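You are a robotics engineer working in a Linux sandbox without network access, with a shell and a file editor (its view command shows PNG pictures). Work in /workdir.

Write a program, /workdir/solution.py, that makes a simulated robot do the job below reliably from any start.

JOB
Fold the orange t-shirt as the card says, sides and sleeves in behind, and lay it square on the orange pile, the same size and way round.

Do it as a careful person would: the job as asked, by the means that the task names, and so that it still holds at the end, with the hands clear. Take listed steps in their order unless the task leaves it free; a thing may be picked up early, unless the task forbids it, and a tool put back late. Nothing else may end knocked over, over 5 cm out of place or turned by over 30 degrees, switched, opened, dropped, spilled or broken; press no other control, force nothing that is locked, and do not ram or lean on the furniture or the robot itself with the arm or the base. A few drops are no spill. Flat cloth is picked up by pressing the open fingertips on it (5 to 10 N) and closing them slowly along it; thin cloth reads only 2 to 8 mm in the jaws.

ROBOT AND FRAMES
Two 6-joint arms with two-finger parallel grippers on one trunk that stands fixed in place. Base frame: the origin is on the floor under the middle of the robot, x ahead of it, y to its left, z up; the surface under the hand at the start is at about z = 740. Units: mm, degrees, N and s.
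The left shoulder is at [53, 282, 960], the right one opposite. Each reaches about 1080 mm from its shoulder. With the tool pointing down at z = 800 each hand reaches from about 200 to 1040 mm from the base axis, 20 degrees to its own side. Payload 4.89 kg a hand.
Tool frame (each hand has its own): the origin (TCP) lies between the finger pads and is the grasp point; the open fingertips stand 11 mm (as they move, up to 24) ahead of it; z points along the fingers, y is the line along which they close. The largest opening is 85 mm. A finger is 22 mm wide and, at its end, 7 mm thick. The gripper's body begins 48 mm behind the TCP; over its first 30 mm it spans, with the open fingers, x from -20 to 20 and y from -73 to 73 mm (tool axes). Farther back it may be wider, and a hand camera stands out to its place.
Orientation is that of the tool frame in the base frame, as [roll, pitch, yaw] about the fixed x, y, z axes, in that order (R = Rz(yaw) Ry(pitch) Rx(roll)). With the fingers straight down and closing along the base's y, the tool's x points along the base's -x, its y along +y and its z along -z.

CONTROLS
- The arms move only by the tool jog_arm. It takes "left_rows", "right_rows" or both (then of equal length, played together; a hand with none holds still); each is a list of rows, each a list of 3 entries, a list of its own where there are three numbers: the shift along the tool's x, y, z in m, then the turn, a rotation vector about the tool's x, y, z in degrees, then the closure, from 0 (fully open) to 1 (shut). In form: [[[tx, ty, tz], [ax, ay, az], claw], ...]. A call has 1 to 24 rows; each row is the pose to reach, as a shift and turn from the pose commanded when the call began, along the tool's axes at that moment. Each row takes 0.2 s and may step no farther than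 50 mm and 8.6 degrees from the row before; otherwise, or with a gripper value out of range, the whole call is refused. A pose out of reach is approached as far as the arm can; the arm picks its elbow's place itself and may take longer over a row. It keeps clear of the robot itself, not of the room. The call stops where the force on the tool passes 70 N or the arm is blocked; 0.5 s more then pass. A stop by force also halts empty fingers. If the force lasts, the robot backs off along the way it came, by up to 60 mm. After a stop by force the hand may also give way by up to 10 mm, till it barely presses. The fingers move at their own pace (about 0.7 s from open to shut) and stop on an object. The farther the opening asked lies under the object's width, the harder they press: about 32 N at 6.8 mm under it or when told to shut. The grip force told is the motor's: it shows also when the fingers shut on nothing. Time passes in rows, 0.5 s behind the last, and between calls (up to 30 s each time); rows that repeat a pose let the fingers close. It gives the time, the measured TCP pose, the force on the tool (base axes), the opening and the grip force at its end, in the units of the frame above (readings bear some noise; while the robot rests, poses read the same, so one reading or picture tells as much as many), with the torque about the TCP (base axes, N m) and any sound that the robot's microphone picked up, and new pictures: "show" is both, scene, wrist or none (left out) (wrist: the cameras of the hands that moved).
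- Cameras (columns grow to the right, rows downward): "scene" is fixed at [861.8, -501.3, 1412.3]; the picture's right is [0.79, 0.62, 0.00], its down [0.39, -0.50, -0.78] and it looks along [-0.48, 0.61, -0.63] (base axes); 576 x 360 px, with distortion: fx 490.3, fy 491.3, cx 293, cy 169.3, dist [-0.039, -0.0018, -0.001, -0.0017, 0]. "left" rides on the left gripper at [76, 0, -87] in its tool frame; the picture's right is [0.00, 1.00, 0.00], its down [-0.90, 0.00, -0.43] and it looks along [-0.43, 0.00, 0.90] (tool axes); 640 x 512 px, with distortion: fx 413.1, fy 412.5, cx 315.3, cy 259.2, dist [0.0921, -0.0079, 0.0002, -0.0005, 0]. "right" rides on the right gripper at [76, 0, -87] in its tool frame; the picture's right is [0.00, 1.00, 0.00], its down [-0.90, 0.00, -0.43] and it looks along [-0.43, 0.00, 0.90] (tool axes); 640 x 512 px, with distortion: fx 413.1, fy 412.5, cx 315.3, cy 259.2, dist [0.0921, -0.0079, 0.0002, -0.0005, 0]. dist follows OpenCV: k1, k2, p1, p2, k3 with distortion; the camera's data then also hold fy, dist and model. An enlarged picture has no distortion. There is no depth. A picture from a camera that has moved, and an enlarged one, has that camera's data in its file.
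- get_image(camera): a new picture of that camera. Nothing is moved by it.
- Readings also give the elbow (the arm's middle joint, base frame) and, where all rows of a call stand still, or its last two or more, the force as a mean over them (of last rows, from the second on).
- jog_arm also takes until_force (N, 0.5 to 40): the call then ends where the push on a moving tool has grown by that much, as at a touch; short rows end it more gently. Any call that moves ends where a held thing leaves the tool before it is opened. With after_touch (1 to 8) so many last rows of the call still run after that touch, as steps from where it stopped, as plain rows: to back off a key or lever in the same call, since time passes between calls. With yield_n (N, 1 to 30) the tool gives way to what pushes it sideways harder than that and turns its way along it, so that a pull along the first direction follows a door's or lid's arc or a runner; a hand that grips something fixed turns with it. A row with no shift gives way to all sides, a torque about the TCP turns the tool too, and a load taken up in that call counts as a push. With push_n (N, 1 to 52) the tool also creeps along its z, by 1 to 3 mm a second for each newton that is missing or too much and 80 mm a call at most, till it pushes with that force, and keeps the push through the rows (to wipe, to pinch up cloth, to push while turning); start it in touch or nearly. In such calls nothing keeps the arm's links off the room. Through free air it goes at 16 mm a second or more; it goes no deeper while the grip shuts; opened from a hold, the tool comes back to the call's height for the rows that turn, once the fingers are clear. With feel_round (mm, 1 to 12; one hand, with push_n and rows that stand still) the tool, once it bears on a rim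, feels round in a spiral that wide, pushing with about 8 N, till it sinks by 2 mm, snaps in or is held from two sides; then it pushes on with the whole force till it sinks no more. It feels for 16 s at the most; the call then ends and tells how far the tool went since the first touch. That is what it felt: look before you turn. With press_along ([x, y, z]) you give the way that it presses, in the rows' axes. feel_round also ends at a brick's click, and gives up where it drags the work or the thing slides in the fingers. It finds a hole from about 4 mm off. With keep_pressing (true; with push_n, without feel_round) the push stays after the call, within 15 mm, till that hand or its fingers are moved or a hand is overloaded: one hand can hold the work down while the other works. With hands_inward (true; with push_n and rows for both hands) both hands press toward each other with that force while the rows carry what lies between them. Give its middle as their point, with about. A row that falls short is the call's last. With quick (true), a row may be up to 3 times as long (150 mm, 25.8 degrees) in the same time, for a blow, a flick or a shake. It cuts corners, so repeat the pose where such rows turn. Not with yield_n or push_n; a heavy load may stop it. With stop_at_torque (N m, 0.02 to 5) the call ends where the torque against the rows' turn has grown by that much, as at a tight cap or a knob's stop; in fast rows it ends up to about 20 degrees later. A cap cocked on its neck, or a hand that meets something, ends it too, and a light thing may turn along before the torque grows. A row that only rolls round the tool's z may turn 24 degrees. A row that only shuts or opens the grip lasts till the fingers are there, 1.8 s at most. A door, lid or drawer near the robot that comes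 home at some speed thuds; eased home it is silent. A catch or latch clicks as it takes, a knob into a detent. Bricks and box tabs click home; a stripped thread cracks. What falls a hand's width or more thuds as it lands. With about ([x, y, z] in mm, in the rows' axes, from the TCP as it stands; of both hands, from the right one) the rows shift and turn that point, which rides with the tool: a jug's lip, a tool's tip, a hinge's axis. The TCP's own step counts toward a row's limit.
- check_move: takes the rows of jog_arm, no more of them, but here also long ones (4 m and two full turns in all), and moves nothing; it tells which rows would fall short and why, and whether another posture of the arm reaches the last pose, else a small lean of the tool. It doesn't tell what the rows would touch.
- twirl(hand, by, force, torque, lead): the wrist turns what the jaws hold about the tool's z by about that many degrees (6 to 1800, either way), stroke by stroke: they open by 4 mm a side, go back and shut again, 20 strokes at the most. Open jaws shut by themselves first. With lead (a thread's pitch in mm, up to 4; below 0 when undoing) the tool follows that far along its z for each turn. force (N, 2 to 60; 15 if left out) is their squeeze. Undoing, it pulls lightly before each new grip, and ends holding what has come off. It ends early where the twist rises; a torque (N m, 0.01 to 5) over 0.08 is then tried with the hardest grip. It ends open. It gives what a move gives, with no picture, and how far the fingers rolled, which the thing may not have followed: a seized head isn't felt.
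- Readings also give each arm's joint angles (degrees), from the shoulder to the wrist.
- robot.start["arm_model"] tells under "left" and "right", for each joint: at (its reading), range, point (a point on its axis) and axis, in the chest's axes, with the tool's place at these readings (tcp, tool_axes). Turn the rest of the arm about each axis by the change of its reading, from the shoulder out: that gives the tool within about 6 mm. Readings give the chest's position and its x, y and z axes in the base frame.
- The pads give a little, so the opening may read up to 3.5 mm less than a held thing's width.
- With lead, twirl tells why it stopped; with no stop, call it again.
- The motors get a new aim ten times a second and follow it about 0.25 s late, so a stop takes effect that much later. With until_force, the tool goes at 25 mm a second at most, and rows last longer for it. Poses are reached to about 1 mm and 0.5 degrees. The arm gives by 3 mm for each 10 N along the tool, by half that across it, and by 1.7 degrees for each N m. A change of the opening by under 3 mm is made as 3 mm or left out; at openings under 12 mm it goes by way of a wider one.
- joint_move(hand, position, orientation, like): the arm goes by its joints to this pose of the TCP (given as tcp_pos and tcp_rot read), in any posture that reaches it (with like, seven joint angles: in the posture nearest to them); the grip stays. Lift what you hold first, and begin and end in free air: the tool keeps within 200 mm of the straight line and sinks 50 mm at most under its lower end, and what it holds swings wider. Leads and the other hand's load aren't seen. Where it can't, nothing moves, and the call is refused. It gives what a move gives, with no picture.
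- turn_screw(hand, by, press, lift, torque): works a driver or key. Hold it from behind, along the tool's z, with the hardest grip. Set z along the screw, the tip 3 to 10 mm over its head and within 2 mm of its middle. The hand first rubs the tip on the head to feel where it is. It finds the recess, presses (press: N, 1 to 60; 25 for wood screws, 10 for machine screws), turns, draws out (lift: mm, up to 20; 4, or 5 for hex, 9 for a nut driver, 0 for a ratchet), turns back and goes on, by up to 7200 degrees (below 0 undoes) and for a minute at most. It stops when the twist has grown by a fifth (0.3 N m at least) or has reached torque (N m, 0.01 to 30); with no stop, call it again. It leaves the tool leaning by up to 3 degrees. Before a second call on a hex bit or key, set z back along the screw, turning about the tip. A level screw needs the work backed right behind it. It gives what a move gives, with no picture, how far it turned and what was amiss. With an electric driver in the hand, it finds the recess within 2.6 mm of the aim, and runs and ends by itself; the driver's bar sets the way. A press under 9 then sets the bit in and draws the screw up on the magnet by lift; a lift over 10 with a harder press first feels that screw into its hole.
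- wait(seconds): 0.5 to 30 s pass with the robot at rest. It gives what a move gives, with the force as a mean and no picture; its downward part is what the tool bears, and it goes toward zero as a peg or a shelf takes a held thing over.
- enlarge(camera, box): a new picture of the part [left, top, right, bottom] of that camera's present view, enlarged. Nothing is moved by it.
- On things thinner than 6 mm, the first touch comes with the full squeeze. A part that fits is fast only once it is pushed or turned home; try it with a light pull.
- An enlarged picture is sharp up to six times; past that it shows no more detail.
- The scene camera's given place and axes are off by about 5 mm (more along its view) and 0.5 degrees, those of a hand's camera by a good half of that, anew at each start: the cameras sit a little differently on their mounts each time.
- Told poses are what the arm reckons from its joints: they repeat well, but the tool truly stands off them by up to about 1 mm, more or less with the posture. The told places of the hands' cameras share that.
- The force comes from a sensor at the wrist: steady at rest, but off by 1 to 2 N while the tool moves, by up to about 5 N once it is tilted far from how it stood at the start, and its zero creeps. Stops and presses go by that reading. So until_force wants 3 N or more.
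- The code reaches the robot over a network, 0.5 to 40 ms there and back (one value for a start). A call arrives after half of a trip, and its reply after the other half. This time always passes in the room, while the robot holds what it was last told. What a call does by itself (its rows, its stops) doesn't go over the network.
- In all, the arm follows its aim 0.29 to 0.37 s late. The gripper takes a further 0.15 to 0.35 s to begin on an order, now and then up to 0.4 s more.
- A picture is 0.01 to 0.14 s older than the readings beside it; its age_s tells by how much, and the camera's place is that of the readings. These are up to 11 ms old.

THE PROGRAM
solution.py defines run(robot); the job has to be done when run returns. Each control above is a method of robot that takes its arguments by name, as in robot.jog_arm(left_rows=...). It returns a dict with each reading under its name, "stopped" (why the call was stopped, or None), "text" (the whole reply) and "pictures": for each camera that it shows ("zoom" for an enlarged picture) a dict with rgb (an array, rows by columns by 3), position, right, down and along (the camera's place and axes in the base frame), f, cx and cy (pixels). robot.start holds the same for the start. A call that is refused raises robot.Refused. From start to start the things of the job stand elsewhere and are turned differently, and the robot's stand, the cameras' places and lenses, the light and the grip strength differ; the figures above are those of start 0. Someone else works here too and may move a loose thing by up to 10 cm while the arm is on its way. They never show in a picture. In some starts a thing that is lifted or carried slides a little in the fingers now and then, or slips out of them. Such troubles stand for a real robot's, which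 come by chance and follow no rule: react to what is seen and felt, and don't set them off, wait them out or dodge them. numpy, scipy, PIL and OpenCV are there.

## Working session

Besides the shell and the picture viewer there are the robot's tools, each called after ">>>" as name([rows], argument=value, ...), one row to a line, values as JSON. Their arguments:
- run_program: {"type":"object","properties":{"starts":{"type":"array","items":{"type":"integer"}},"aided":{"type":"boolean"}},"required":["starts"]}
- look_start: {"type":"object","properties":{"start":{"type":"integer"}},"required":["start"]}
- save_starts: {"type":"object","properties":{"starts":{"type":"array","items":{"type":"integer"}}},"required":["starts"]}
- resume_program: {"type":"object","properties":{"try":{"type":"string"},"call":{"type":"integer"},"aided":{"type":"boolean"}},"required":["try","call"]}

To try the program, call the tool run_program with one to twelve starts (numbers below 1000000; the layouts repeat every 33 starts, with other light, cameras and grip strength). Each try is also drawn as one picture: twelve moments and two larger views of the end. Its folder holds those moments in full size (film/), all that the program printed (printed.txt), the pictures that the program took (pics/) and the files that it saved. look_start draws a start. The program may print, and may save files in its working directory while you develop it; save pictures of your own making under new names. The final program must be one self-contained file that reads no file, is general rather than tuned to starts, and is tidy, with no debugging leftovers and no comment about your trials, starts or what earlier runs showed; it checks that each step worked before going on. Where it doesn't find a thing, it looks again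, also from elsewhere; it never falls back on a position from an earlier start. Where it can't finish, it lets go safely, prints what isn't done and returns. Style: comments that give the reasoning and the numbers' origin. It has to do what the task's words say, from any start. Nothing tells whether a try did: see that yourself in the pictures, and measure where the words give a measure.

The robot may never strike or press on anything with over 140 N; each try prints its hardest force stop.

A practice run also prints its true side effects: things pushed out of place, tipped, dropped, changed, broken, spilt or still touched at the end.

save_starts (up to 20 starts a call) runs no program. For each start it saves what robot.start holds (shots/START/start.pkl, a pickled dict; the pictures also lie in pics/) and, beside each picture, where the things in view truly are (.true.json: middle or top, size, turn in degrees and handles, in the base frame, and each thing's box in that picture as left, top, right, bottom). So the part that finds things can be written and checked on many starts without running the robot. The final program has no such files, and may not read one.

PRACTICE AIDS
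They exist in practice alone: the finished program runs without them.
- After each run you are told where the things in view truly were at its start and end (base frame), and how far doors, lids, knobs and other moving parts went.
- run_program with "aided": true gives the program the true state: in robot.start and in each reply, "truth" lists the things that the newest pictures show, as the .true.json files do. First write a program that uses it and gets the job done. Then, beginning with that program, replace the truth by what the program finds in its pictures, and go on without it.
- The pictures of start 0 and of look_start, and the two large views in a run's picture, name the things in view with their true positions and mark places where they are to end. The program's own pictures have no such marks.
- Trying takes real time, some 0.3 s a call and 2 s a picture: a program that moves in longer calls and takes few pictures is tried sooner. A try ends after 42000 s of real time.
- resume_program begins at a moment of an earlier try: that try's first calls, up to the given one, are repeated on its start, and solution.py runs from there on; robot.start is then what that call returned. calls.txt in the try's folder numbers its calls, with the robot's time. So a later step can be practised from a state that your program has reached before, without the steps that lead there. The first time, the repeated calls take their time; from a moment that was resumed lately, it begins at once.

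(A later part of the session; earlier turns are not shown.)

```bash
cd /workdir && cat dev/base.py && cat dev/layouts.py && cat dev/vis.py
```

```text
import numpy as np, cv2
from scipy.spatial.transform import Rotation as Rot

HANDS = ('left', 'right')
Z = np.array([0.0, 0.0, 1.0])
TABLE = 740.0

def unit(v): return np.asarray(v, float) / np.linalg.norm(v)
def heading(a): return np.array([np.cos(np.radians(a)), np.sin(np.radians(a)), 0.0])
def angle(v): return np.degrees(np.arctan2(v[1], v[0]))
def turn(axis, deg): return Rot.from_rotvec(np.radians(deg) * unit(axis)).as_matrix()
def down(yaw=0.0, tilt=0.0):
    return turn(Z, yaw) @ np.diag([-1.0, 1.0, -1.0]) @ turn([0, 1, 0], tilt)
def leaning(R, toward, deg):
    return turn(np.cross(Z, toward), deg) @ R
def tip_ahead(w):
    return 24.0 - 57.0 * (1 - np.sqrt(1 - ((w / 2 - 5) / 57.0) ** 2))
def at_tip(tip, R, w):
    return (np.asarray(tip, float) - R[:, 2] * tip_ahead(w), R, w)

SIDE = {'left': 1.0, 'right': -1.0}
def stretch(h, p, R):
    w = p - 242.0 * R[:, 2] - np.array([60.0, 420.0 * SIDE[h], 960.0])
    a = np.arctan2(w[1], w[0]) + SIDE[h] * np.arcsin(min(1.0, 134.0 / np.hypot(w[0], w[1])))
    n = np.array([-np.sin(a), np.cos(a), 0.0])
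    e = w - 100.0 * unit(np.cross(R[:, 2], n))
    return np.linalg.norm(e - n * (e @ n))

def reach(h, tip, R, w):
    home = unit((np.array([60.0, 420.0 * SIDE[h], 0.0]) - tip) * [1, 1, 0])
    for deg in np.arange(0, 70, 0.5):
        pose = at_tip(tip, leaning(R, home, deg), w)
        if stretch(h, *pose[:2]) < 806.0: break
    return pose

class Arms:
    def __init__(s, robot):
        s.robot = robot; s.last = robot.start; s.cmd = {}
        s.w = {h: (0.0 if robot.start[h + '_grasp_force'] > 10 else min(85.0, robot.start[h + '_opening'])) for h in HANDS}
        for h in HANDS: s.sync(h)
    def pose(s, h):
        return np.array(s.last[h + '_tcp_pos'], float), Rot.from_euler('xyz', s.last[h + '_tcp_rot'], degrees=True).as_matrix()
    def sync(s, h):
        p, R = s.pose(h); f = np.array(s.last[h + '_wrist_force'])
        if f[2] > 3.5: p = p - 0.3 * f[2] * Z
        s.cmd[h] = (p, R)
    def now(s, h): return (*s.cmd[h], s.w[h])
    def rows(s, h, part):
        p0, R0 = s.cmd[h]
        return [[(R0.T @ (p - p0) / 1000).tolist(), Rot.from_matrix(R0.T @ R).as_rotvec(degrees=True).tolist(), float(np.clip(1 - w / 85.0, 0, 1))] for p, R, w in part]
    def play(s, paths, show=None, **kw):
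        n = max(len(p) for p in paths.values())
        for i in range(0, n, 24):
            args = {}
            for h, path in paths.items():
                part = [path[min(k, len(path) - 1)] for k in range(i, min(n, i + 24))]
                args[h + '_rows'] = s.rows(h, part); s.w[h] = part[-1][2]
            if show and i + 24 >= n: args['show'] = show
            s.last = s.robot.jog_arm(**args, **kw)
            for h in paths: s.sync(h)
            for l in s.last['text'].split('\n'):
                if 'short' in l or 'reach' in l or 'sound' in l or 'clear' in l: print('   !!', l)
            if s.last['stopped']:
                print('   STOP', s.last['stopped']); break
        return s.last
    def route(s, ways, step=45.0):
        paths = {h: [] for h in ways}; at = {h: s.now(h) for h in ways}
        for k in range(max(map(len, ways.values()))):
            to = {h: w[min(k, len(w) - 1)] for h, w in ways.items()}
            rv = {h: Rot.from_matrix(at[h][1].T @ to[h][1]).as_rotvec() for h in ways}
            st = step[min(k, len(step) - 1)] if isinstance(step, (list, tuple)) else step
            n = max(1, int(np.ceil(max(max(np.linalg.norm(to[h][0] - at[h][0]) / st, np.degrees(np.linalg.norm(rv[h])) / 7.8) for h in ways))))
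            for h in ways:
                paths[h] += [(at[h][0] + (to[h][0] - at[h][0]) * i / n, at[h][1] @ Rot.from_rotvec(rv[h] * i / n).as_matrix(), to[h][2]) for i in range(1, n + 1)]
            at = to
        return paths
    def go(s, ways, step=45.0, **kw):
        return s.play(s.route(ways, step), **kw)

def brief(A, tag=''):
    r = A.last
    print(tag, 't', r['time_s'], *[f"{h[0]}: {r[h+'_tcp_pos']} F {r[h+'_wrist_force']} w {r[h+'_opening']} g {r[h+'_grasp_force']}" for h in HANDS])

def shirt_truth(r):
    T = r.get('truth') or []
    T = T['things'] if isinstance(T, dict) else T
    return next((t for t in T if t['name'] == 'orange t-shirt'), None)

def project(c, P):
    d = np.asarray(P, float) - c['position']; z = d @ c['along']; x = d @ c['right'] / z; y = d @ c['down'] / z
    k1, k2, p1, p2, k3 = c['dist']; r2 = x * x + y * y; g = 1 + k1 * r2 + k2 * r2 * r2
    u = c['f'] * (x * g + 2 * p1 * x * y + p2 * (r2 + 2 * x * x)) + c['cx']
    v = c['fy'] * (y * g + p1 * (r2 + 2 * y * y) + 2 * p2 * x * y) + c['cy']
    bad = (z <= 0) | (r2 > 2)
    return np.where(bad, -1e4, u).astype('f4'), np.where(bad, -1e4, v).astype('f4')

def sample(c, P):
    return cv2.remap(c['rgb'], *project(c, P), cv2.INTER_LINEAR)

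def is_cloth(rgb):
    r, g, b = np.moveaxis(rgb.astype(float), -1, 0)
    return (r - b > 0.45 * r) & (r > 50) & (g > 0.45 * r)

def edge_offset(c, e, out, along, span=(-30, -8)):
    a, b = np.meshgrid(np.arange(*span, 1.0), np.arange(-40, 40, 0.5), indexing='ij')
    m = is_cloth(sample(c, e + a[..., None] * along + b[..., None] * out))
    return float(np.median([b[0][np.nonzero(r)[0].max()] for r in m if r.any()]))

def frame_from_truth(r):
    t = shirt_truth(r); c = np.array(t['own_corners']); h = (c[0] + c[1]) / 2
    return Frame(h, angle(np.array(t['neck']) - h))

class Frame:
    def __init__(s, o, yaw):
        s.o = np.array([o[0], o[1], TABLE]); s.yaw = yaw; s.U = heading(yaw); s.V = heading(yaw + 90)
    def __call__(s, u, v, z=0.0): return s.o + u * s.U + v * s.V + z * Z
    def uv(s, p): d = np.asarray(p, float) - s.o; return np.round([d @ s.U, d @ s.V, d[2]], 0).astype(int).tolist()
    def tell(s, r):
        t = shirt_truth(r)
        if t: print('     own', [s.uv(c) for c in t['own_corners']], 'neck', s.uv(t['neck']), 'corners', [s.uv(c) for c in t['corners']], 'top', t['top_z'], 'open', t['lies_open'])

def pinch(A, grips, force=7, show=None):
    """grips: hand -> (edge point, outward direction, R, bite, lean)"""
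    P = {}
    for h, (e, out, R0, bite, lean) in grips.items():
        th = np.radians(lean); R = leaning(R0, out, lean); P[h] = []
        for w in list(np.linspace(bite + 12, 6, 7)) + [0, 0, 0]:
            g = max(w, 3)
            mid = e - out * bite + out * g / 2 * np.cos(th) + Z * (3.5 + (7 + g / 2) * np.sin(th))
            P[h].append(at_tip(mid, R, g)[:2] + (w,))
    A.go({h: [(P[h][0][0] + z * Z, *P[h][0][1:]) for z in (60, 14, 0)] for h in P}, step=[45, 30, 14]); brief(A, 'hover')
    A.play({h: [P[h][0]] * 3 + P[h] for h in P}, push_n=force, show=show); brief(A, 'shut')

def look(A, F, u, h='left', H=450):
    R = down(F.yaw, 15)
    ways = {h: [(F(u - 20, 0, H) - R @ np.array([76, 0, -87.]), R, 85)]}
    o = 'right' if h == 'left' else 'left'
    ways[o] = [(np.array([520, -330 if o == 'right' else 380, 950.]), down(), 85)]
    A.go(ways)
    r = A.robot.get_image(camera=h); F.tell(r)

def fold(A, holds, d, lean0, show=None, n=16, steep=0.9):
    """holds: hand -> (held point, distance to the crease, R0, end height, end lean); d: direction of the fold"""
    far = max(r for _, r, *_ in holds.values()); paths = {}
    for h, (g, r, R0, top, lean) in holds.items():
        paths[h] = []
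        for t in np.linspace(0, 1, n + 1)[1:]:
            x = np.clip(far * (2 * t - 1), -r, r); k = (x / r + 1) / 2
            z = 4 + (top - 4) * k + steep * (np.hypot(r, 15) - np.hypot(x, 15))
            R = leaning(R0, d, -lean0 + (lean + lean0) * np.clip(1.5 * t - 0.25, 0, 1))
            paths[h].append(reach(h, g + d * (r + x) + z * Z, R, 0))
    A.play(paths, show=show); brief(A, 'over')

def let_go(A, d, show=None):
    ways = {}
    for h in HANDS:
        p, R, _ = A.now(h); tip = p + 24 * R[:, 2]
        ways[h] = [reach(h, tip + a * d + z * Z, R, 20) for a, z in ((1, 1), (2, 3), (3, 5), (30, 6), (36, 70))]
    A.go(ways, step=[9, 9, 9, 14, 35], show=show); brief(A, 'free')

def side_fold(A, F, s, half=93.0, lean=(15, 25), top=12.0, show=None):
    sl, hm = ('left', 'right') if s > 0 else ('right', 'left')
    pts = {sl: (336, 261, 22, lean[0]), hm: (16, 166.5, 18, lean[1])}
    R0 = down(F.yaw); out = s * F.V
    pinch(A, {h: (F(u, s * v), out, R0, b, 5) for h, (u, v, b, l) in pts.items()}, show=show); F.tell(A.last)
    fold(A, {h: (F(u, s * (v - b + 1.5)), v - b - half, R0, top, l) for h, (u, v, b, l) in pts.items()}, -out, 5, show); F.tell(A.last)
    let_go(A, -out, show); F.tell(A.last)

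def hem_fold(A, F, crease=214.0, v=72.0, show=None):
    R0 = {h: down(F.yaw - SIDE[h] * 90) for h in HANDS}
    pinch(A, {h: (F(0, SIDE[h] * v), -F.U, R0[h], 20, 10) for h in HANDS}, show=show); F.tell(A.last)
    fold(A, {h: (F(18, SIDE[h] * v), crease - 18, R0[h], 20, 15) for h in HANDS}, F.U, 10, show, n=20); F.tell(A.last)
    let_go(A, F.U, show); F.tell(A.last)


def crease_R(yaw_out, e, lam, sig):
    """yaw_out: heading of the side the tool leans to by lam; e: +-1 side along the crease where the camera is (left of out = +1)"""
    out = heading(yaw_out); E = heading(yaw_out + 90 * e)
    R = down(angle(E) + 180)
    return leaning(leaning(R, E, sig), out, lam)

def pinch2(A, grips, w0=50, force=7, show=None):
    """grips: hand -> (edge point, out, R, bite)"""
    P = {}
    for h, (e, out, R, bite) in grips.items():
        y = R[:, 1] * np.sign(R[:, 1] @ out); P[h] = []
        for w in list(np.linspace(w0, 10, 8)) + [0, 0, 0]:
            g = max(w, 6)
            low = abs(y[2]) * (7 + g / 2) + 11 * abs(R[2, 0])
            mid = e - out * bite + (y @ out) * out * g / 2 + Z * (3.5 + low)
            P[h].append(at_tip(mid, R, g)[:2] + (w,))
    A.go({h: [(P[h][0][0] + z * Z, *P[h][0][1:]) for z in (70, 14, 0)] for h in P}, step=[45, 30, 14], show=show); brief(A, 'hover')
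    A.play({h: [P[h][0]] * 3 + P[h] for h in P}, push_n=force, show=show); brief(A, 'shut')

def tip_of(A, h):
    p, R, w = A.now(h); return p + tip_ahead(max(w, 3)) * R[:, 2]

def look_at(A, h, c, yaw, H=400, tilt=15):
    R = down(yaw, tilt); o = 'right' if h == 'left' else 'left'
    A.go({h: [(np.array([c[0], c[1], TABLE + H]) - heading(yaw) * 30 - R @ np.array([76, 0, -87.]), R, 85)],
          o: [(np.array([520, 380 * SIDE[o], 1000.]), down(), 85)]})
    return A.robot.get_image(camera=h)

def release(A, outs, w=34, back=40, show=None):
    ways = {}
    for h, out in outs.items():
        p, R, _ = A.now(h); tip = p + 24 * R[:, 2]
        ways[h] = [reach(h, tip + a * out + z * Z, R, w) for a, z in ((1, 0), (2, 1), (3, 2), (4, 3), (back, 6), (back + 8, 80))]
    A.go(ways, step=[9, 9, 9, 9, 14, 35], show=show); brief(A, 'free')

def swing(A, P, s, pull, half=70.0, show=None):
    """P: packet frame (origin crease middle, U toward the collar). s=+1 ccw"""
    E = {'left': -1, 'right': 1}
    pinch2(A, {h: (P(0, SIDE[h] * half), -P.U, crease_R(P.yaw + 180, E[h], 20, 5), 28) for h in HANDS}, show=show); F0.tell(A.last)
    pivot = P(160, 0); paths = {h: [] for h in HANDS}; yaw = P.yaw
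    n1 = int(np.ceil(pull / 30)); n2 = 16
    for k in range(n1 + n2):
        if k < n1: pivot = pivot - heading(yaw) * pull / n1
        else: yaw += s * 90 / n2; pivot = pivot - heading(yaw) * 45 / n2
        Q = Frame(pivot - heading(yaw) * 160, yaw)
        for h in HANDS:
            paths[h].append(reach(h, Q(25, SIDE[h] * half, 14), crease_R(yaw + 180, E[h], 25, 5), 0))
    A.play(paths, show=show); brief(A, 'swung'); Q.tell(A.last)
    release(A, {h: -Q.U for h in HANDS}, show=show); Q.tell(A.last)
    return Q

def crease_pose(h, tip, yaw_out, e, lam, sig, w=0):
    best = None
    for ds in np.arange(0, 45, 1.0):
        for dl in np.arange(0, 46, 1.0):
            if lam - dl < -60: break
            pose = at_tip(tip, crease_R(yaw_out, e, lam - dl, sig + ds), w)
            if stretch(h, *pose[:2]) < 808:
                c = 3 * ds ** 2 + dl ** 2
                if best is None or c < best[0]: best = (c, pose)
                break
        if best and 3 * ds ** 2 > best[0]: break
    return best[1] if best else pose

def carry(A, Q, Pf, s, half=70.0, show=None, sig={'left': 15, 'right': 5}, lay=None):
    E = {'left': 1, 'right': -1}; yo = Q.yaw + 180
    A.go({h: [(Q(-40, -SIDE[h] * 110, 160), crease_R(yo, E[h], 10, sig[h]), 50)] for h in HANDS})
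    pinch2(A, {h: (Q(0, -SIDE[h] * half), -Q.U, crease_R(yo, E[h], 20, sig[h]), 28) for h in HANDS}, show=show); Q.tell(A.last)
    ways = {h: [at_tip(Q(u, -SIDE[h] * half, z), crease_R(yo, E[h], l, sig[h]), 0) for u, z, l in ((28, 40, 20), (60, 130, 10), (120, 200, 0), (150, 290, 0))] for h in HANDS}
    A.go(ways, step=35, show='both' if show else None); brief(A, 'up'); Q.tell(A.last)
    c0 = Q(150, 0, 290); c1 = Pf(lay[0][0], 0, 290); d = (Pf.yaw - yo + 180) % 360 - 180; n = 20
    paths = {h: [] for h in HANDS}
    for k in range(1, n + 1):
        t = k / n; y = yo + d * min(1, 1.4 * t); c = c0 + (c1 - c0) * t
        for h in HANDS: paths[h].append(crease_pose(h, c + heading(y + 90) * SIDE[h] * half, y, E[h], 0, sig[h]))
    A.go(paths, show='both' if show else None); brief(A, 'there'); Pf.tell(A.last)
    P = lambda L: {h: [crease_pose(h, Pf(u, SIDE[h] * half, 62 + z), Pf.yaw, E[h], l, sig[h]) for u, z, l in L] for h in HANDS}
    A.go(P(lay[:4]), step=20, show=show); brief(A, 'half'); Pf.tell(A.last)
    A.go(P(lay[4:]), step=20, show=show); brief(A, 'laid'); Pf.tell(A.last)
    release(A, {h: -Pf.U for h in HANDS}, back=50, show=show); Pf.tell(A.last)

F0 = Frame([430.5, 61], angle([426.5, -79]))

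def spin(A, P, h, total, pull, show=None, v=0.0, n2=28, creep=60):
    """one hand turns the packet on the table by total degrees"""
    e = 1 if total < 0 else -1
    pinch2(A, {h: (P(0, v), -P.U, crease_R(P.yaw + 180, e, 20, 0), 28)}, show=show); F0.tell(A.last)
    pivot = P(160, 0); path = []; yaw = P.yaw
    n1 = int(np.ceil(pull / 30))
    for k in range(n1 + n2):
        if k < n1: pivot = pivot - heading(yaw) * pull / n1
        else: yaw += total / n2; pivot = pivot - heading(yaw) * creep / n2
        Q = Frame(pivot - heading(yaw) * 160, yaw)
        path.append(reach(h, Q(25, v, 10), crease_R(yaw + 180, e, 20, 0), 0))
    A.play({h: path}, show=show); brief(A, 'spun'); Q.tell(A.last)
    release(A, {h: -Q.U}, show=show); Q.tell(A.last)
    return Q
LAYOUTS = [[430.5, 61.0, -10.5, 675.0, -403.0, -2.0], [431.0, 15.5, -2.7, 548.0, -481.0, 3.0], [392.0, 19.5, 11.3, 639.0, -355.0, -5.0], [413.5, 38.0, -15.2, 605.0, -465.0, -20.0], [467.5, 84.5, 1.6, 514.0, -279.0, 0.0], [289.0, -52.5, -2.2, 521.0, -560.0, -25.0], [390.0, -38.5, 3.4, 703.0, -498.0, 27.0], [400.0, 43.5, -19.0, 613.0, -468.0, 24.0], [382.5, -22.0, 18.1, 611.0, -407.0, -28.0], [491.0, -74.5, -1.6, 595.0, -422.0, 9.0], [339.0, 110.5, -16.4, 494.0, -372.0, -10.0], [398.5, 93.0, 7.1, 624.0, -365.0, -13.0], [412.0, -5.5, 9.7, 581.0, -365.0, 0.0], [321.5, 64.5, 2.2, 646.0, -420.0, 2.0], [433.0, 98.0, -16.5, 509.0, -365.0, -7.0], [356.0, 8.5, 8.5, 557.0, -437.0, 5.0], [415.5, -23.5, -5.7, 659.0, -474.0, 11.0], [376.5, -41.5, -1.5, 531.0, -477.0, 20.0], [498.5, 82.5, 2.3, 599.0, -353.0, -5.0], [424.0, -111.5, 12.7, 547.0, -443.0, -23.0], [418.0, -68.5, 1.8, 606.0, -448.0, 16.0], [334.0, 84.0, 11.5, 523.0, -271.0, 17.0], [415.5, -46.5, -0.9, 653.0, -503.0, 26.0], [437.0, 127.0, -18.4, 530.0, -362.0, 4.0], [405.5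, 76.5, 12.7, 584.0, -357.0, -8.0], [521.0, 83.0, 7.6, 711.0, -395.0, 19.0], [391.0, -35.0, -3.4, 558.0, -450.0, -5.0], [452.5, -73.5, 0.2, 600.0, -395.0, 10.0], [427.5, 40.5, 5.7, 676.0, -395.0, 0.0], [378.5, 135.5, 10.8, 521.0, -348.0, 24.0], [381.0, 74.0, -3.8, 519.0, -397.0, -21.0], [324.5, 146.0, -7.4, 604.0, -409.0, 27.0], [486.0, -104.5, 3.4, 805.0, -470.0, 19.0]]
import numpy as np, cv2, json, glob, sys, os
def load(path):
    c=json.load(open(path[:-4]+'.json')); c={k:(np.array(v,float) if isinstance(v,list) else v) for k,v in c.items()}
    c['rgb']=cv2.imread(path)[:,:,::-1].copy(); return c
def project(c,P):
    d=np.asarray(P,float)-c['position']; z=d@c['along']; x=d@c['right']/z; y=d@c['down']/z
    k1,k2,p1,p2,k3=c.get('dist',[0]*5); r2=x*x+y*y; g=1+k1*r2+k2*r2*r2+k3*r2**3
    xd=x*g+2*p1*x*y+p2*(r2+2*x*x); yd=y*g+p1*(r2+2*y*y)+2*p2*x*y
    u=c['f']*xd+c['cx']; v=c.get('fy',c['f'])*yd+c['cy']; bad=(z<=0)|(r2>2)
    return np.where(bad,-1e4,u),np.where(bad,-1e4,v)
def ortho(c,ctr,z,half=(300,300),ang=0,s=1.0):
    a=np.radians(ang); U=np.array([np.cos(a),np.sin(a),0]); V=np.array([-np.sin(a),np.cos(a),0])
    uu,vv=np.meshgrid(np.arange(half[0],-half[0],-1/s),np.arange(half[1],-half[1],-1/s),indexing='ij')
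    P=np.array([ctr[0],ctr[1],z])+uu[...,None]*U+vv[...,None]*V
    u,v=project(c,P); return cv2.remap(c['rgb'],u.astype('f4'),v.astype('f4'),cv2.INTER_LINEAR)
def sheet(fs,out='/workdir/dev/v.png',cols=3,w=640,flip=True):
    ims=[]
    for f in fs:
        im=cv2.imread(f)
        if flip and 'scene' not in f and 'film' not in f: im=im[::-1,::-1]
        h=int(w*0.8); sc=min(w/im.shape[1],h/im.shape[0]); im=cv2.resize(im,None,fx=sc,fy=sc,interpolation=cv2.INTER_AREA)
        o=np.zeros((h,w,3),'u1'); o[:im.shape[0],:im.shape[1]]=im[:h,:w]
        cv2.putText(o,os.path.basename(f)[:-4],(5,18),0,0.6,(255,255,255),2); ims.append(o)
    while len(ims)%cols: ims.append(ims[0]*0)
    cv2.imwrite(out,np.vstack([np.hstack(ims[i:i+cols]) for i in range(0,len(ims),cols)]))
if __name__=='__main__':
    run=sorted(glob.glob('/workdir/runs/*'))[-1] if sys.argv[1]=='last' else glob.glob('/workdir/runs/'+sys.argv[1]+'*')[0]
    fs=[f for f in sorted(glob.glob(run+'/pics/*.png')) if not os.path.basename(f).startswith('000')]
    pat=sys.argv[2].split(',') if len(sys.argv)>2 else ['left','right','zoom']
    fs=[f for f in fs if any(p in os.path.basename(f) for p in pat)]
    cols=int(sys.argv[3]) if len(sys.argv)>3 else 3
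    print(run,len(fs)); sheet(fs,cols=cols,w=min(640,1600//cols))
```

```bash
cd /workdir && cat dev/tvis.py dev/chk.py && tail -60 solution.py && ls runs/016_start0 && cat runs/016_start0/printed.txt | head -60 && cat runs/015_start0/printed.txt | head -40
```

```text
import sys,time; sys.path.insert(0,'/workdir/dev')
from vis import load
import json,glob,pickle
exec(open('/workdir/src/a_geometry.py').read()+open('/workdir/src/b_seeing.py').read())
from layouts import LAYOUTS
def report(k,views,close=None):
    L=LAYOUTS[k]; t=time.time()
    P=[find_print(v,PILE_HEIGHT-2) for v in views+([close] if close else [])]
    pile=next((p for p,ok in P[::-1] if p),None)
    O=outline(); F=fit(views,search(views,O,range(-42,43,6),pile),O,3)
    s=' '.join('-' if p is None else '%s(%.1f %.1f %.1f)'%('ok' if ok else 'rough',*Frame(L[3:5],L[5]).local(p.origin),p.yaw-L[5]) for p,ok in P)
    print(k,'shirt err %.1f %.1f %.1f mis %.2f'%(*Frame(L[:2],L[2]).local(F.origin),F.yaw-L[2],mismatch(views,F,O,3)),'pile',s,'%.1fs'%(time.time()-t))
    pts,ns=border(O); return edge_offsets(views,F,pts,ns,3,12)
res=[]
for k in range(11):
    d=f'/workdir/runs/017_start{k}/pics/'
    res.append(report(k,[View(load(d+'001_left.png')),View(load(d+'001_right.png'))],View(load(d+'002_right.png')) if glob.glob(d+'002_right.png') else None))
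pts,ns=border(outline()); m=np.nanmedian(res,0)
seg=np.r_[0,np.nonzero(np.abs(np.diff(ns,axis=0)).sum(1)>1e-6)[0]+1,len(pts)]
for a,b in zip(seg,seg[1:]): print(np.round(pts[a]),np.round(pts[b-1]),np.round(m[np.linspace(a,b-1,5).astype(int)],1))
for k in range(33):
    s=pickle.load(open(f'/workdir/shots/{k}/start.pkl','rb'))
    report(k,[View(s['pictures'][h]) for h in HANDS])
from vis import *
import pickle
from scipy.spatial.transform import Rotation as Rot
tiles=[]
for s in range(33):
    st=pickle.load(open(f'../shots/{s}/start.pkl','rb'))
    out=[]
    for h in ['left','right']:
        c=st['pictures'][h]; im=c['rgb']
        R=Rot.from_euler('xyz',st[h+'_tcp_rot'],degrees=True).as_matrix(); p=np.array(st[h+'_tcp_pos'])
        w=st[h+'_opening']/2
        u,v=project(c,[p+R@np.array([11,-w,11]),p+R@np.array([11,w,11])])
        dark=cv2.GaussianBlur(im,(3,3),0).astype(int)
        m=((dark.max(2)-dark.min(2))<22)|(dark.max(2)<45)
        res=[]
        for k in range(2):
            x0=int(u[k])+(-14 if k==0 else 14); col=m[300:380,x0-2:x0+3].mean(1)>0.5
            y=300+np.argmax(col)
            row=m[y+3,int(u[k])-20:int(u[k])+20]
            x=int(u[k])-20+(np.where(row)[0].max() if k==0 else np.where(row)[0].min()) if row.any() else -1
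            res+=[round(x-u[k],1),round(y-v[k],1)]
        out.append((round(c['f']),np.round(R.T@(c['position']-p),0).tolist(),[float(a) for a in res]))
    if s<14: print(s,out)
    a=np.zeros((500,700,3),'u1')
    for k in ['scene','left','right']:
        o=ortho(st['pictures'][k],[650,-50],741,(500,700),0,0.5); ok=o.max(2)>60; a[ok]=o[ok]
    for x in range(200,1200,100): cv2.line(a,(0,(1150-x)//2),(700,(1150-x)//2),(255,255,255),1); cv2.putText(a,str(x),(0,(1150-x)//2),0,.6,(255,255,255),2)
    cv2.putText(a,str(s),(600,40),0,1.2,(255,0,0),3)
    tiles.append(cv2.resize(a,None,fx=.55,fy=.55,interpolation=cv2.INTER_AREA))
sel=[tiles[i] for i in (0,5,6,9,10,18,25,27,29,31,32,21)]
cv2.imwrite('v.png',np.vstack([np.hstack(sel[i:i+4]) for i in range(0,12,4)])[:,:,::-1])
        Q = Frame(pivot - heading(yaw) * 160, yaw)
        for h in HANDS:
            paths[h].append(reach(h, Q(25, SIDE[h] * half, 14), crease_R(yaw + 180, E[h], 25, 5), 0))
    A.play(paths, show=show); brief(A, 'swung'); Q.tell(A.last)
    release(A, {h: -Q.U for h in HANDS}, show=show); Q.tell(A.last)
    return Q

def crease_pose(h, tip, yaw_out, e, lam, sig, w=0):
    best = None
    for ds in np.arange(0, 45, 1.0):
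        for dl in np.arange(0, 46, 1.0):
            if lam - dl < -60: break
            pose = at_tip(tip, crease_R(yaw_out, e, lam - dl, sig + ds), w)
            if stretch(h, *pose[:2]) < 808:
                c = 3 * ds ** 2 + dl ** 2
                if best is None or c < best[0]: best = (c, pose)
                break
        if best and 3 * ds ** 2 > best[0]: break
    return best[1] if best else pose

def carry(A, Q, Pf, s, half=70.0, show=None, sig={'left': 15, 'right': 5}, lay=None):
    E = {'left': 1, 'right': -1}; yo = Q.yaw + 180
    A.go({h: [(Q(-40, -SIDE[h] * 110, 160), crease_R(yo, E[h], 10, sig[h]), 50)] for h in HANDS})
    pinch2(A, {h: (Q(0, -SIDE[h] * half), -Q.U, crease_R(yo, E[h], 20, sig[h]), 28) for h in HANDS}, show=show); Q.tell(A.last)
    ways = {h: [at_tip(Q(u, -SIDE[h] * half, z), crease_R(yo, E[h], l, sig[h]), 0) for u, z, l in ((28, 40, 20), (60, 130, 10), (120, 200, 0), (150, 290, 0))] for h in HANDS}
    A.go(ways, step=35, show='both' if show else None); brief(A, 'up'); Q.tell(A.last)
    c0 = Q(150, 0, 290); c1 = Pf(lay[0][0], 0, 290); d = (Pf.yaw - yo + 180) % 360 - 180; n = 20
    paths = {h: [] for h in HANDS}
    for k in range(1, n + 1):
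        t = k / n; y = yo + d * min(1, 1.4 * t); c = c0 + (c1 - c0) * t
        for h in HANDS: paths[h].append(crease_pose(h, c + heading(y + 90) * SIDE[h] * half, y, E[h], 0, sig[h]))
    A.go(paths, show='both' if show else None); brief(A, 'there'); Pf.tell(A.last)
    P = lambda L: {h: [crease_pose(h, Pf(u, SIDE[h] * half, 62 + z), Pf.yaw, E[h], l, sig[h]) for u, z, l in L] for h in HANDS}
    A.go(P(lay[:4]), step=20, show=show); brief(A, 'half'); Pf.tell(A.last)
    A.go(P(lay[4:]), step=20, show=show); brief(A, 'laid'); Pf.tell(A.last)
    release(A, {h: -Pf.U for h in HANDS}, back=50, show=show); Pf.tell(A.last)

F0 = Frame([430.5, 61], angle([426.5, -79]))

def spin(A, P, h, total, pull, show=None, v=0.0, n2=28, creep=60):
    """one hand turns the packet on the table by total degrees"""
    e = 1 if total < 0 else -1
    pinch2(A, {h: (P(0, v), -P.U, crease_R(P.yaw + 180, e, 20, 0), 28)}, show=show); F0.tell(A.last)
    pivot = P(160, 0); path = []; yaw = P.yaw
    n1 = int(np.ceil(pull / 30))
    for k in range(n1 + n2):
        if k < n1: pivot = pivot - heading(yaw) * pull / n1
        else: yaw += total / n2; pivot = pivot - heading(yaw) * creep / n2
        Q = Frame(pivot - heading(yaw) * 160, yaw)
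        path.append(reach(h, Q(25, v, 10), crease_R(yaw + 180, e, 20, 0), 0))
    A.play({h: path}, show=show); brief(A, 'spun'); Q.tell(A.last)
    release(A, {h: -Q.U}, show=show); Q.tell(A.last)
    return Q

def run(robot):
    A = Arms(robot); F = F0
    P = Frame(F(234, -2), F.yaw)
    A.go({'right': [(np.array([520, -330, 1000.]), down(), 85)], 'left': [(F(250, 100, 200), down(0), 50), (F(210, -40, 160), down(F.yaw + 90), 50)]})
    Q = spin(A, P, 'left', -170, 240, v=-68, show='wrist')
    Q.tell(look_at(A, 'left', Q(110, 0), 0, 380))
calls.txt
film
film.png
pics
printed.txt
solution.py
hover t 76.0 l: [750.8, 148.1, 776.2] F [-0.1, -0.4, 1.7] w 50.4 g 0.1 r: [750.5, 4.9, 774.3] F [0.2, 0.1, 0.8] w 50.0 g 0.0
shut t 79.5 l: [730.8, 149.0, 771.1] F [2.4, -0.7, 7.4] w 8.4 g 24.1 r: [729.7, 5.6, 770.1] F [2.4, -0.5, 6.6] w 8.4 g 21.5
     own [[202, -47, 6], [197, 32, 5], [112, -42, 12], [120, 46, 13]] neck [203, 2, 2] corners [[17, 87, 4], [18, -87, 22], [200, -87, 23], [196, 93, 5]] top 776.0 open 0.25
up t 82.2 l: [598.4, 149.6, 1052.6] F [-0.5, -0.5, 0.2] w 7.6 g 21.6 r: [598.3, 6.7, 1052.9] F [-0.3, 0.7, -0.9] w 8.0 g 19.9
     own [[171, -52, 108], [164, 48, 109], [146, -35, 168], [154, 48, 184]] neck [151, 2, 92] corners [[142, 95, 178], [148, -89, 281], [202, -88, 123], [192, 93, 122]] top 1054.0 open 0.08
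there t 87.5 l: [798.0, -327.1, 1048.7] F [-1.5, -1.1, 2.5] w 7.6 g 21.1 r: [807.4, -477.4, 1053.5] F [-0.1, 0.9, 0.6] w 8.0 g 19.7
     own [[145, 41, 112], [130, -49, 109], [149, 34, 170], [133, -40, 186]] neck [167, 3, 98] corners [[170, 83, 151], [130, 92, 295], [101, -95, 122], [156, -98, 105]] top 1057.0 open 0.09
half t 90.5 l: [688.3, -330.1, 947.3] F [-0.6, -0.1, 1.0] w 7.6 g 21.1 r: [682.4, -472.6, 948.9] F [0.7, -0.6, 1.3] w 7.6 g 19.2
     own [[90, 39, 66], [83, -53, 66], [54, 26, 72], [26, -31, 72]] neck [122, -3, 29] corners [[109, 85, 50], [16, 94, 106], [3, -93, 108], [105, -100, 46]] top 950.0 open 0.17
laid t 93.4 l: [573.7, -324.9, 836.2] F [-0.9, -0.4, 3.1] w 7.6 g 20.6 r: [568.1, -468.7, 836.8] F [1.1, 0.4, 3.7] w 7.6 g 18.5
     own [[82, 46, 68], [72, -56, 66], [42, 28, 77], [19, -27, 75]] neck [107, 1, 64] corners [[98, -102, 67], [93, 91, 67], [-96, 90, 85], [-99, -83, 95]] top 841.0 open 0.28
free t 96.9 l: [516.0, -323.5, 915.1] F [-1.9, -1.3, 1.7] w 34.4 g 0.0 r: [510.9, -467.1, 915.4] F [0.4, -0.1, 1.9] w 34.4 g 0.0
     own [[82, 46, 68], [73, -55, 65], [42, 28, 77], [20, -27, 74]] neck [107, 1, 64] corners [[99, -102, 66], [93, 91, 66], [-107, 89, 85], [-106, -83, 85]] top 838.0 open 0.29
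     own [[82, 46, 68], [73, -55, 65], [42, 28, 77], [20, -27, 74]] neck [107, 1, 64] corners [[99, -102, 66], [93, 91, 66], [-107, 89, 85], [-106, -83, 85]] top 838.0 open 0.29
hover t 55.2 l: [657.8, 16.7, 773.7] F [-1.3, -0.7, 0.7] w 50.0 g 0.1 r: [519.8, -329.9, 1000.0] F [-0.2, 0.3, 0.4] w 84.8 g 0.1
shut t 58.6 l: [678.6, 12.7, 768.4] F [-2.6, -0.4, 6.3] w 5.7 g 24.6 r: [519.7, -329.8, 1000.1] F [-0.1, 0.4, 0.4] w 84.8 g 0.0
     own [[439, -44, 6], [431, 30, 5], [342, -44, 12], [349, 44, 10]] neck [432, 2, 2] corners [[426, 93, 6], [234, 82, 13], [231, -83, 16], [437, -86, 20]] top 777.0 open 0.26
spun t 67.1 l: [730.4, 69.8, 772.4] F [0.5, 0.1, 0.7] w 4.4 g 20.5 r: [519.8, -329.8, 1000.0] F [0.0, 0.3, 0.2] w 84.8 g 0.1
     own [[207, -48, 6], [199, 26, 5], [113, -48, 12], [121, 40, 11]] neck [205, -3, 2] corners [[8, 84, 7], [0, -85, 17], [205, -90, 19], [195, 89, 4]] top 777.0 open 0.27
free t 69.8 l: [777.6, 69.5, 852.2] F [0.0, -0.1, 0.7] w 34.4 g 0.0 r: [519.9, -329.6, 1000.0] F [0.3, 0.4, 0.3] w 84.8 g 0.0
     own [[206, -48, 6], [198, 27, 5], [113, -48, 12], [119, 40, 13]] neck [205, -3, 2] corners [[-3, 76, 14], [0, -90, 12], [205, -86, 23], [195, 89, 5]] top 777.0 open 0.27
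     own [[206, -48, 6], [198, 27, 5], [113, -48, 12], [119, 40, 13]] neck [205, -3, 2] corners [[-3, 76, 14], [0, -90, 12], [205, -86, 23], [195, 89, 5]] top 777.0 open 0.27
```

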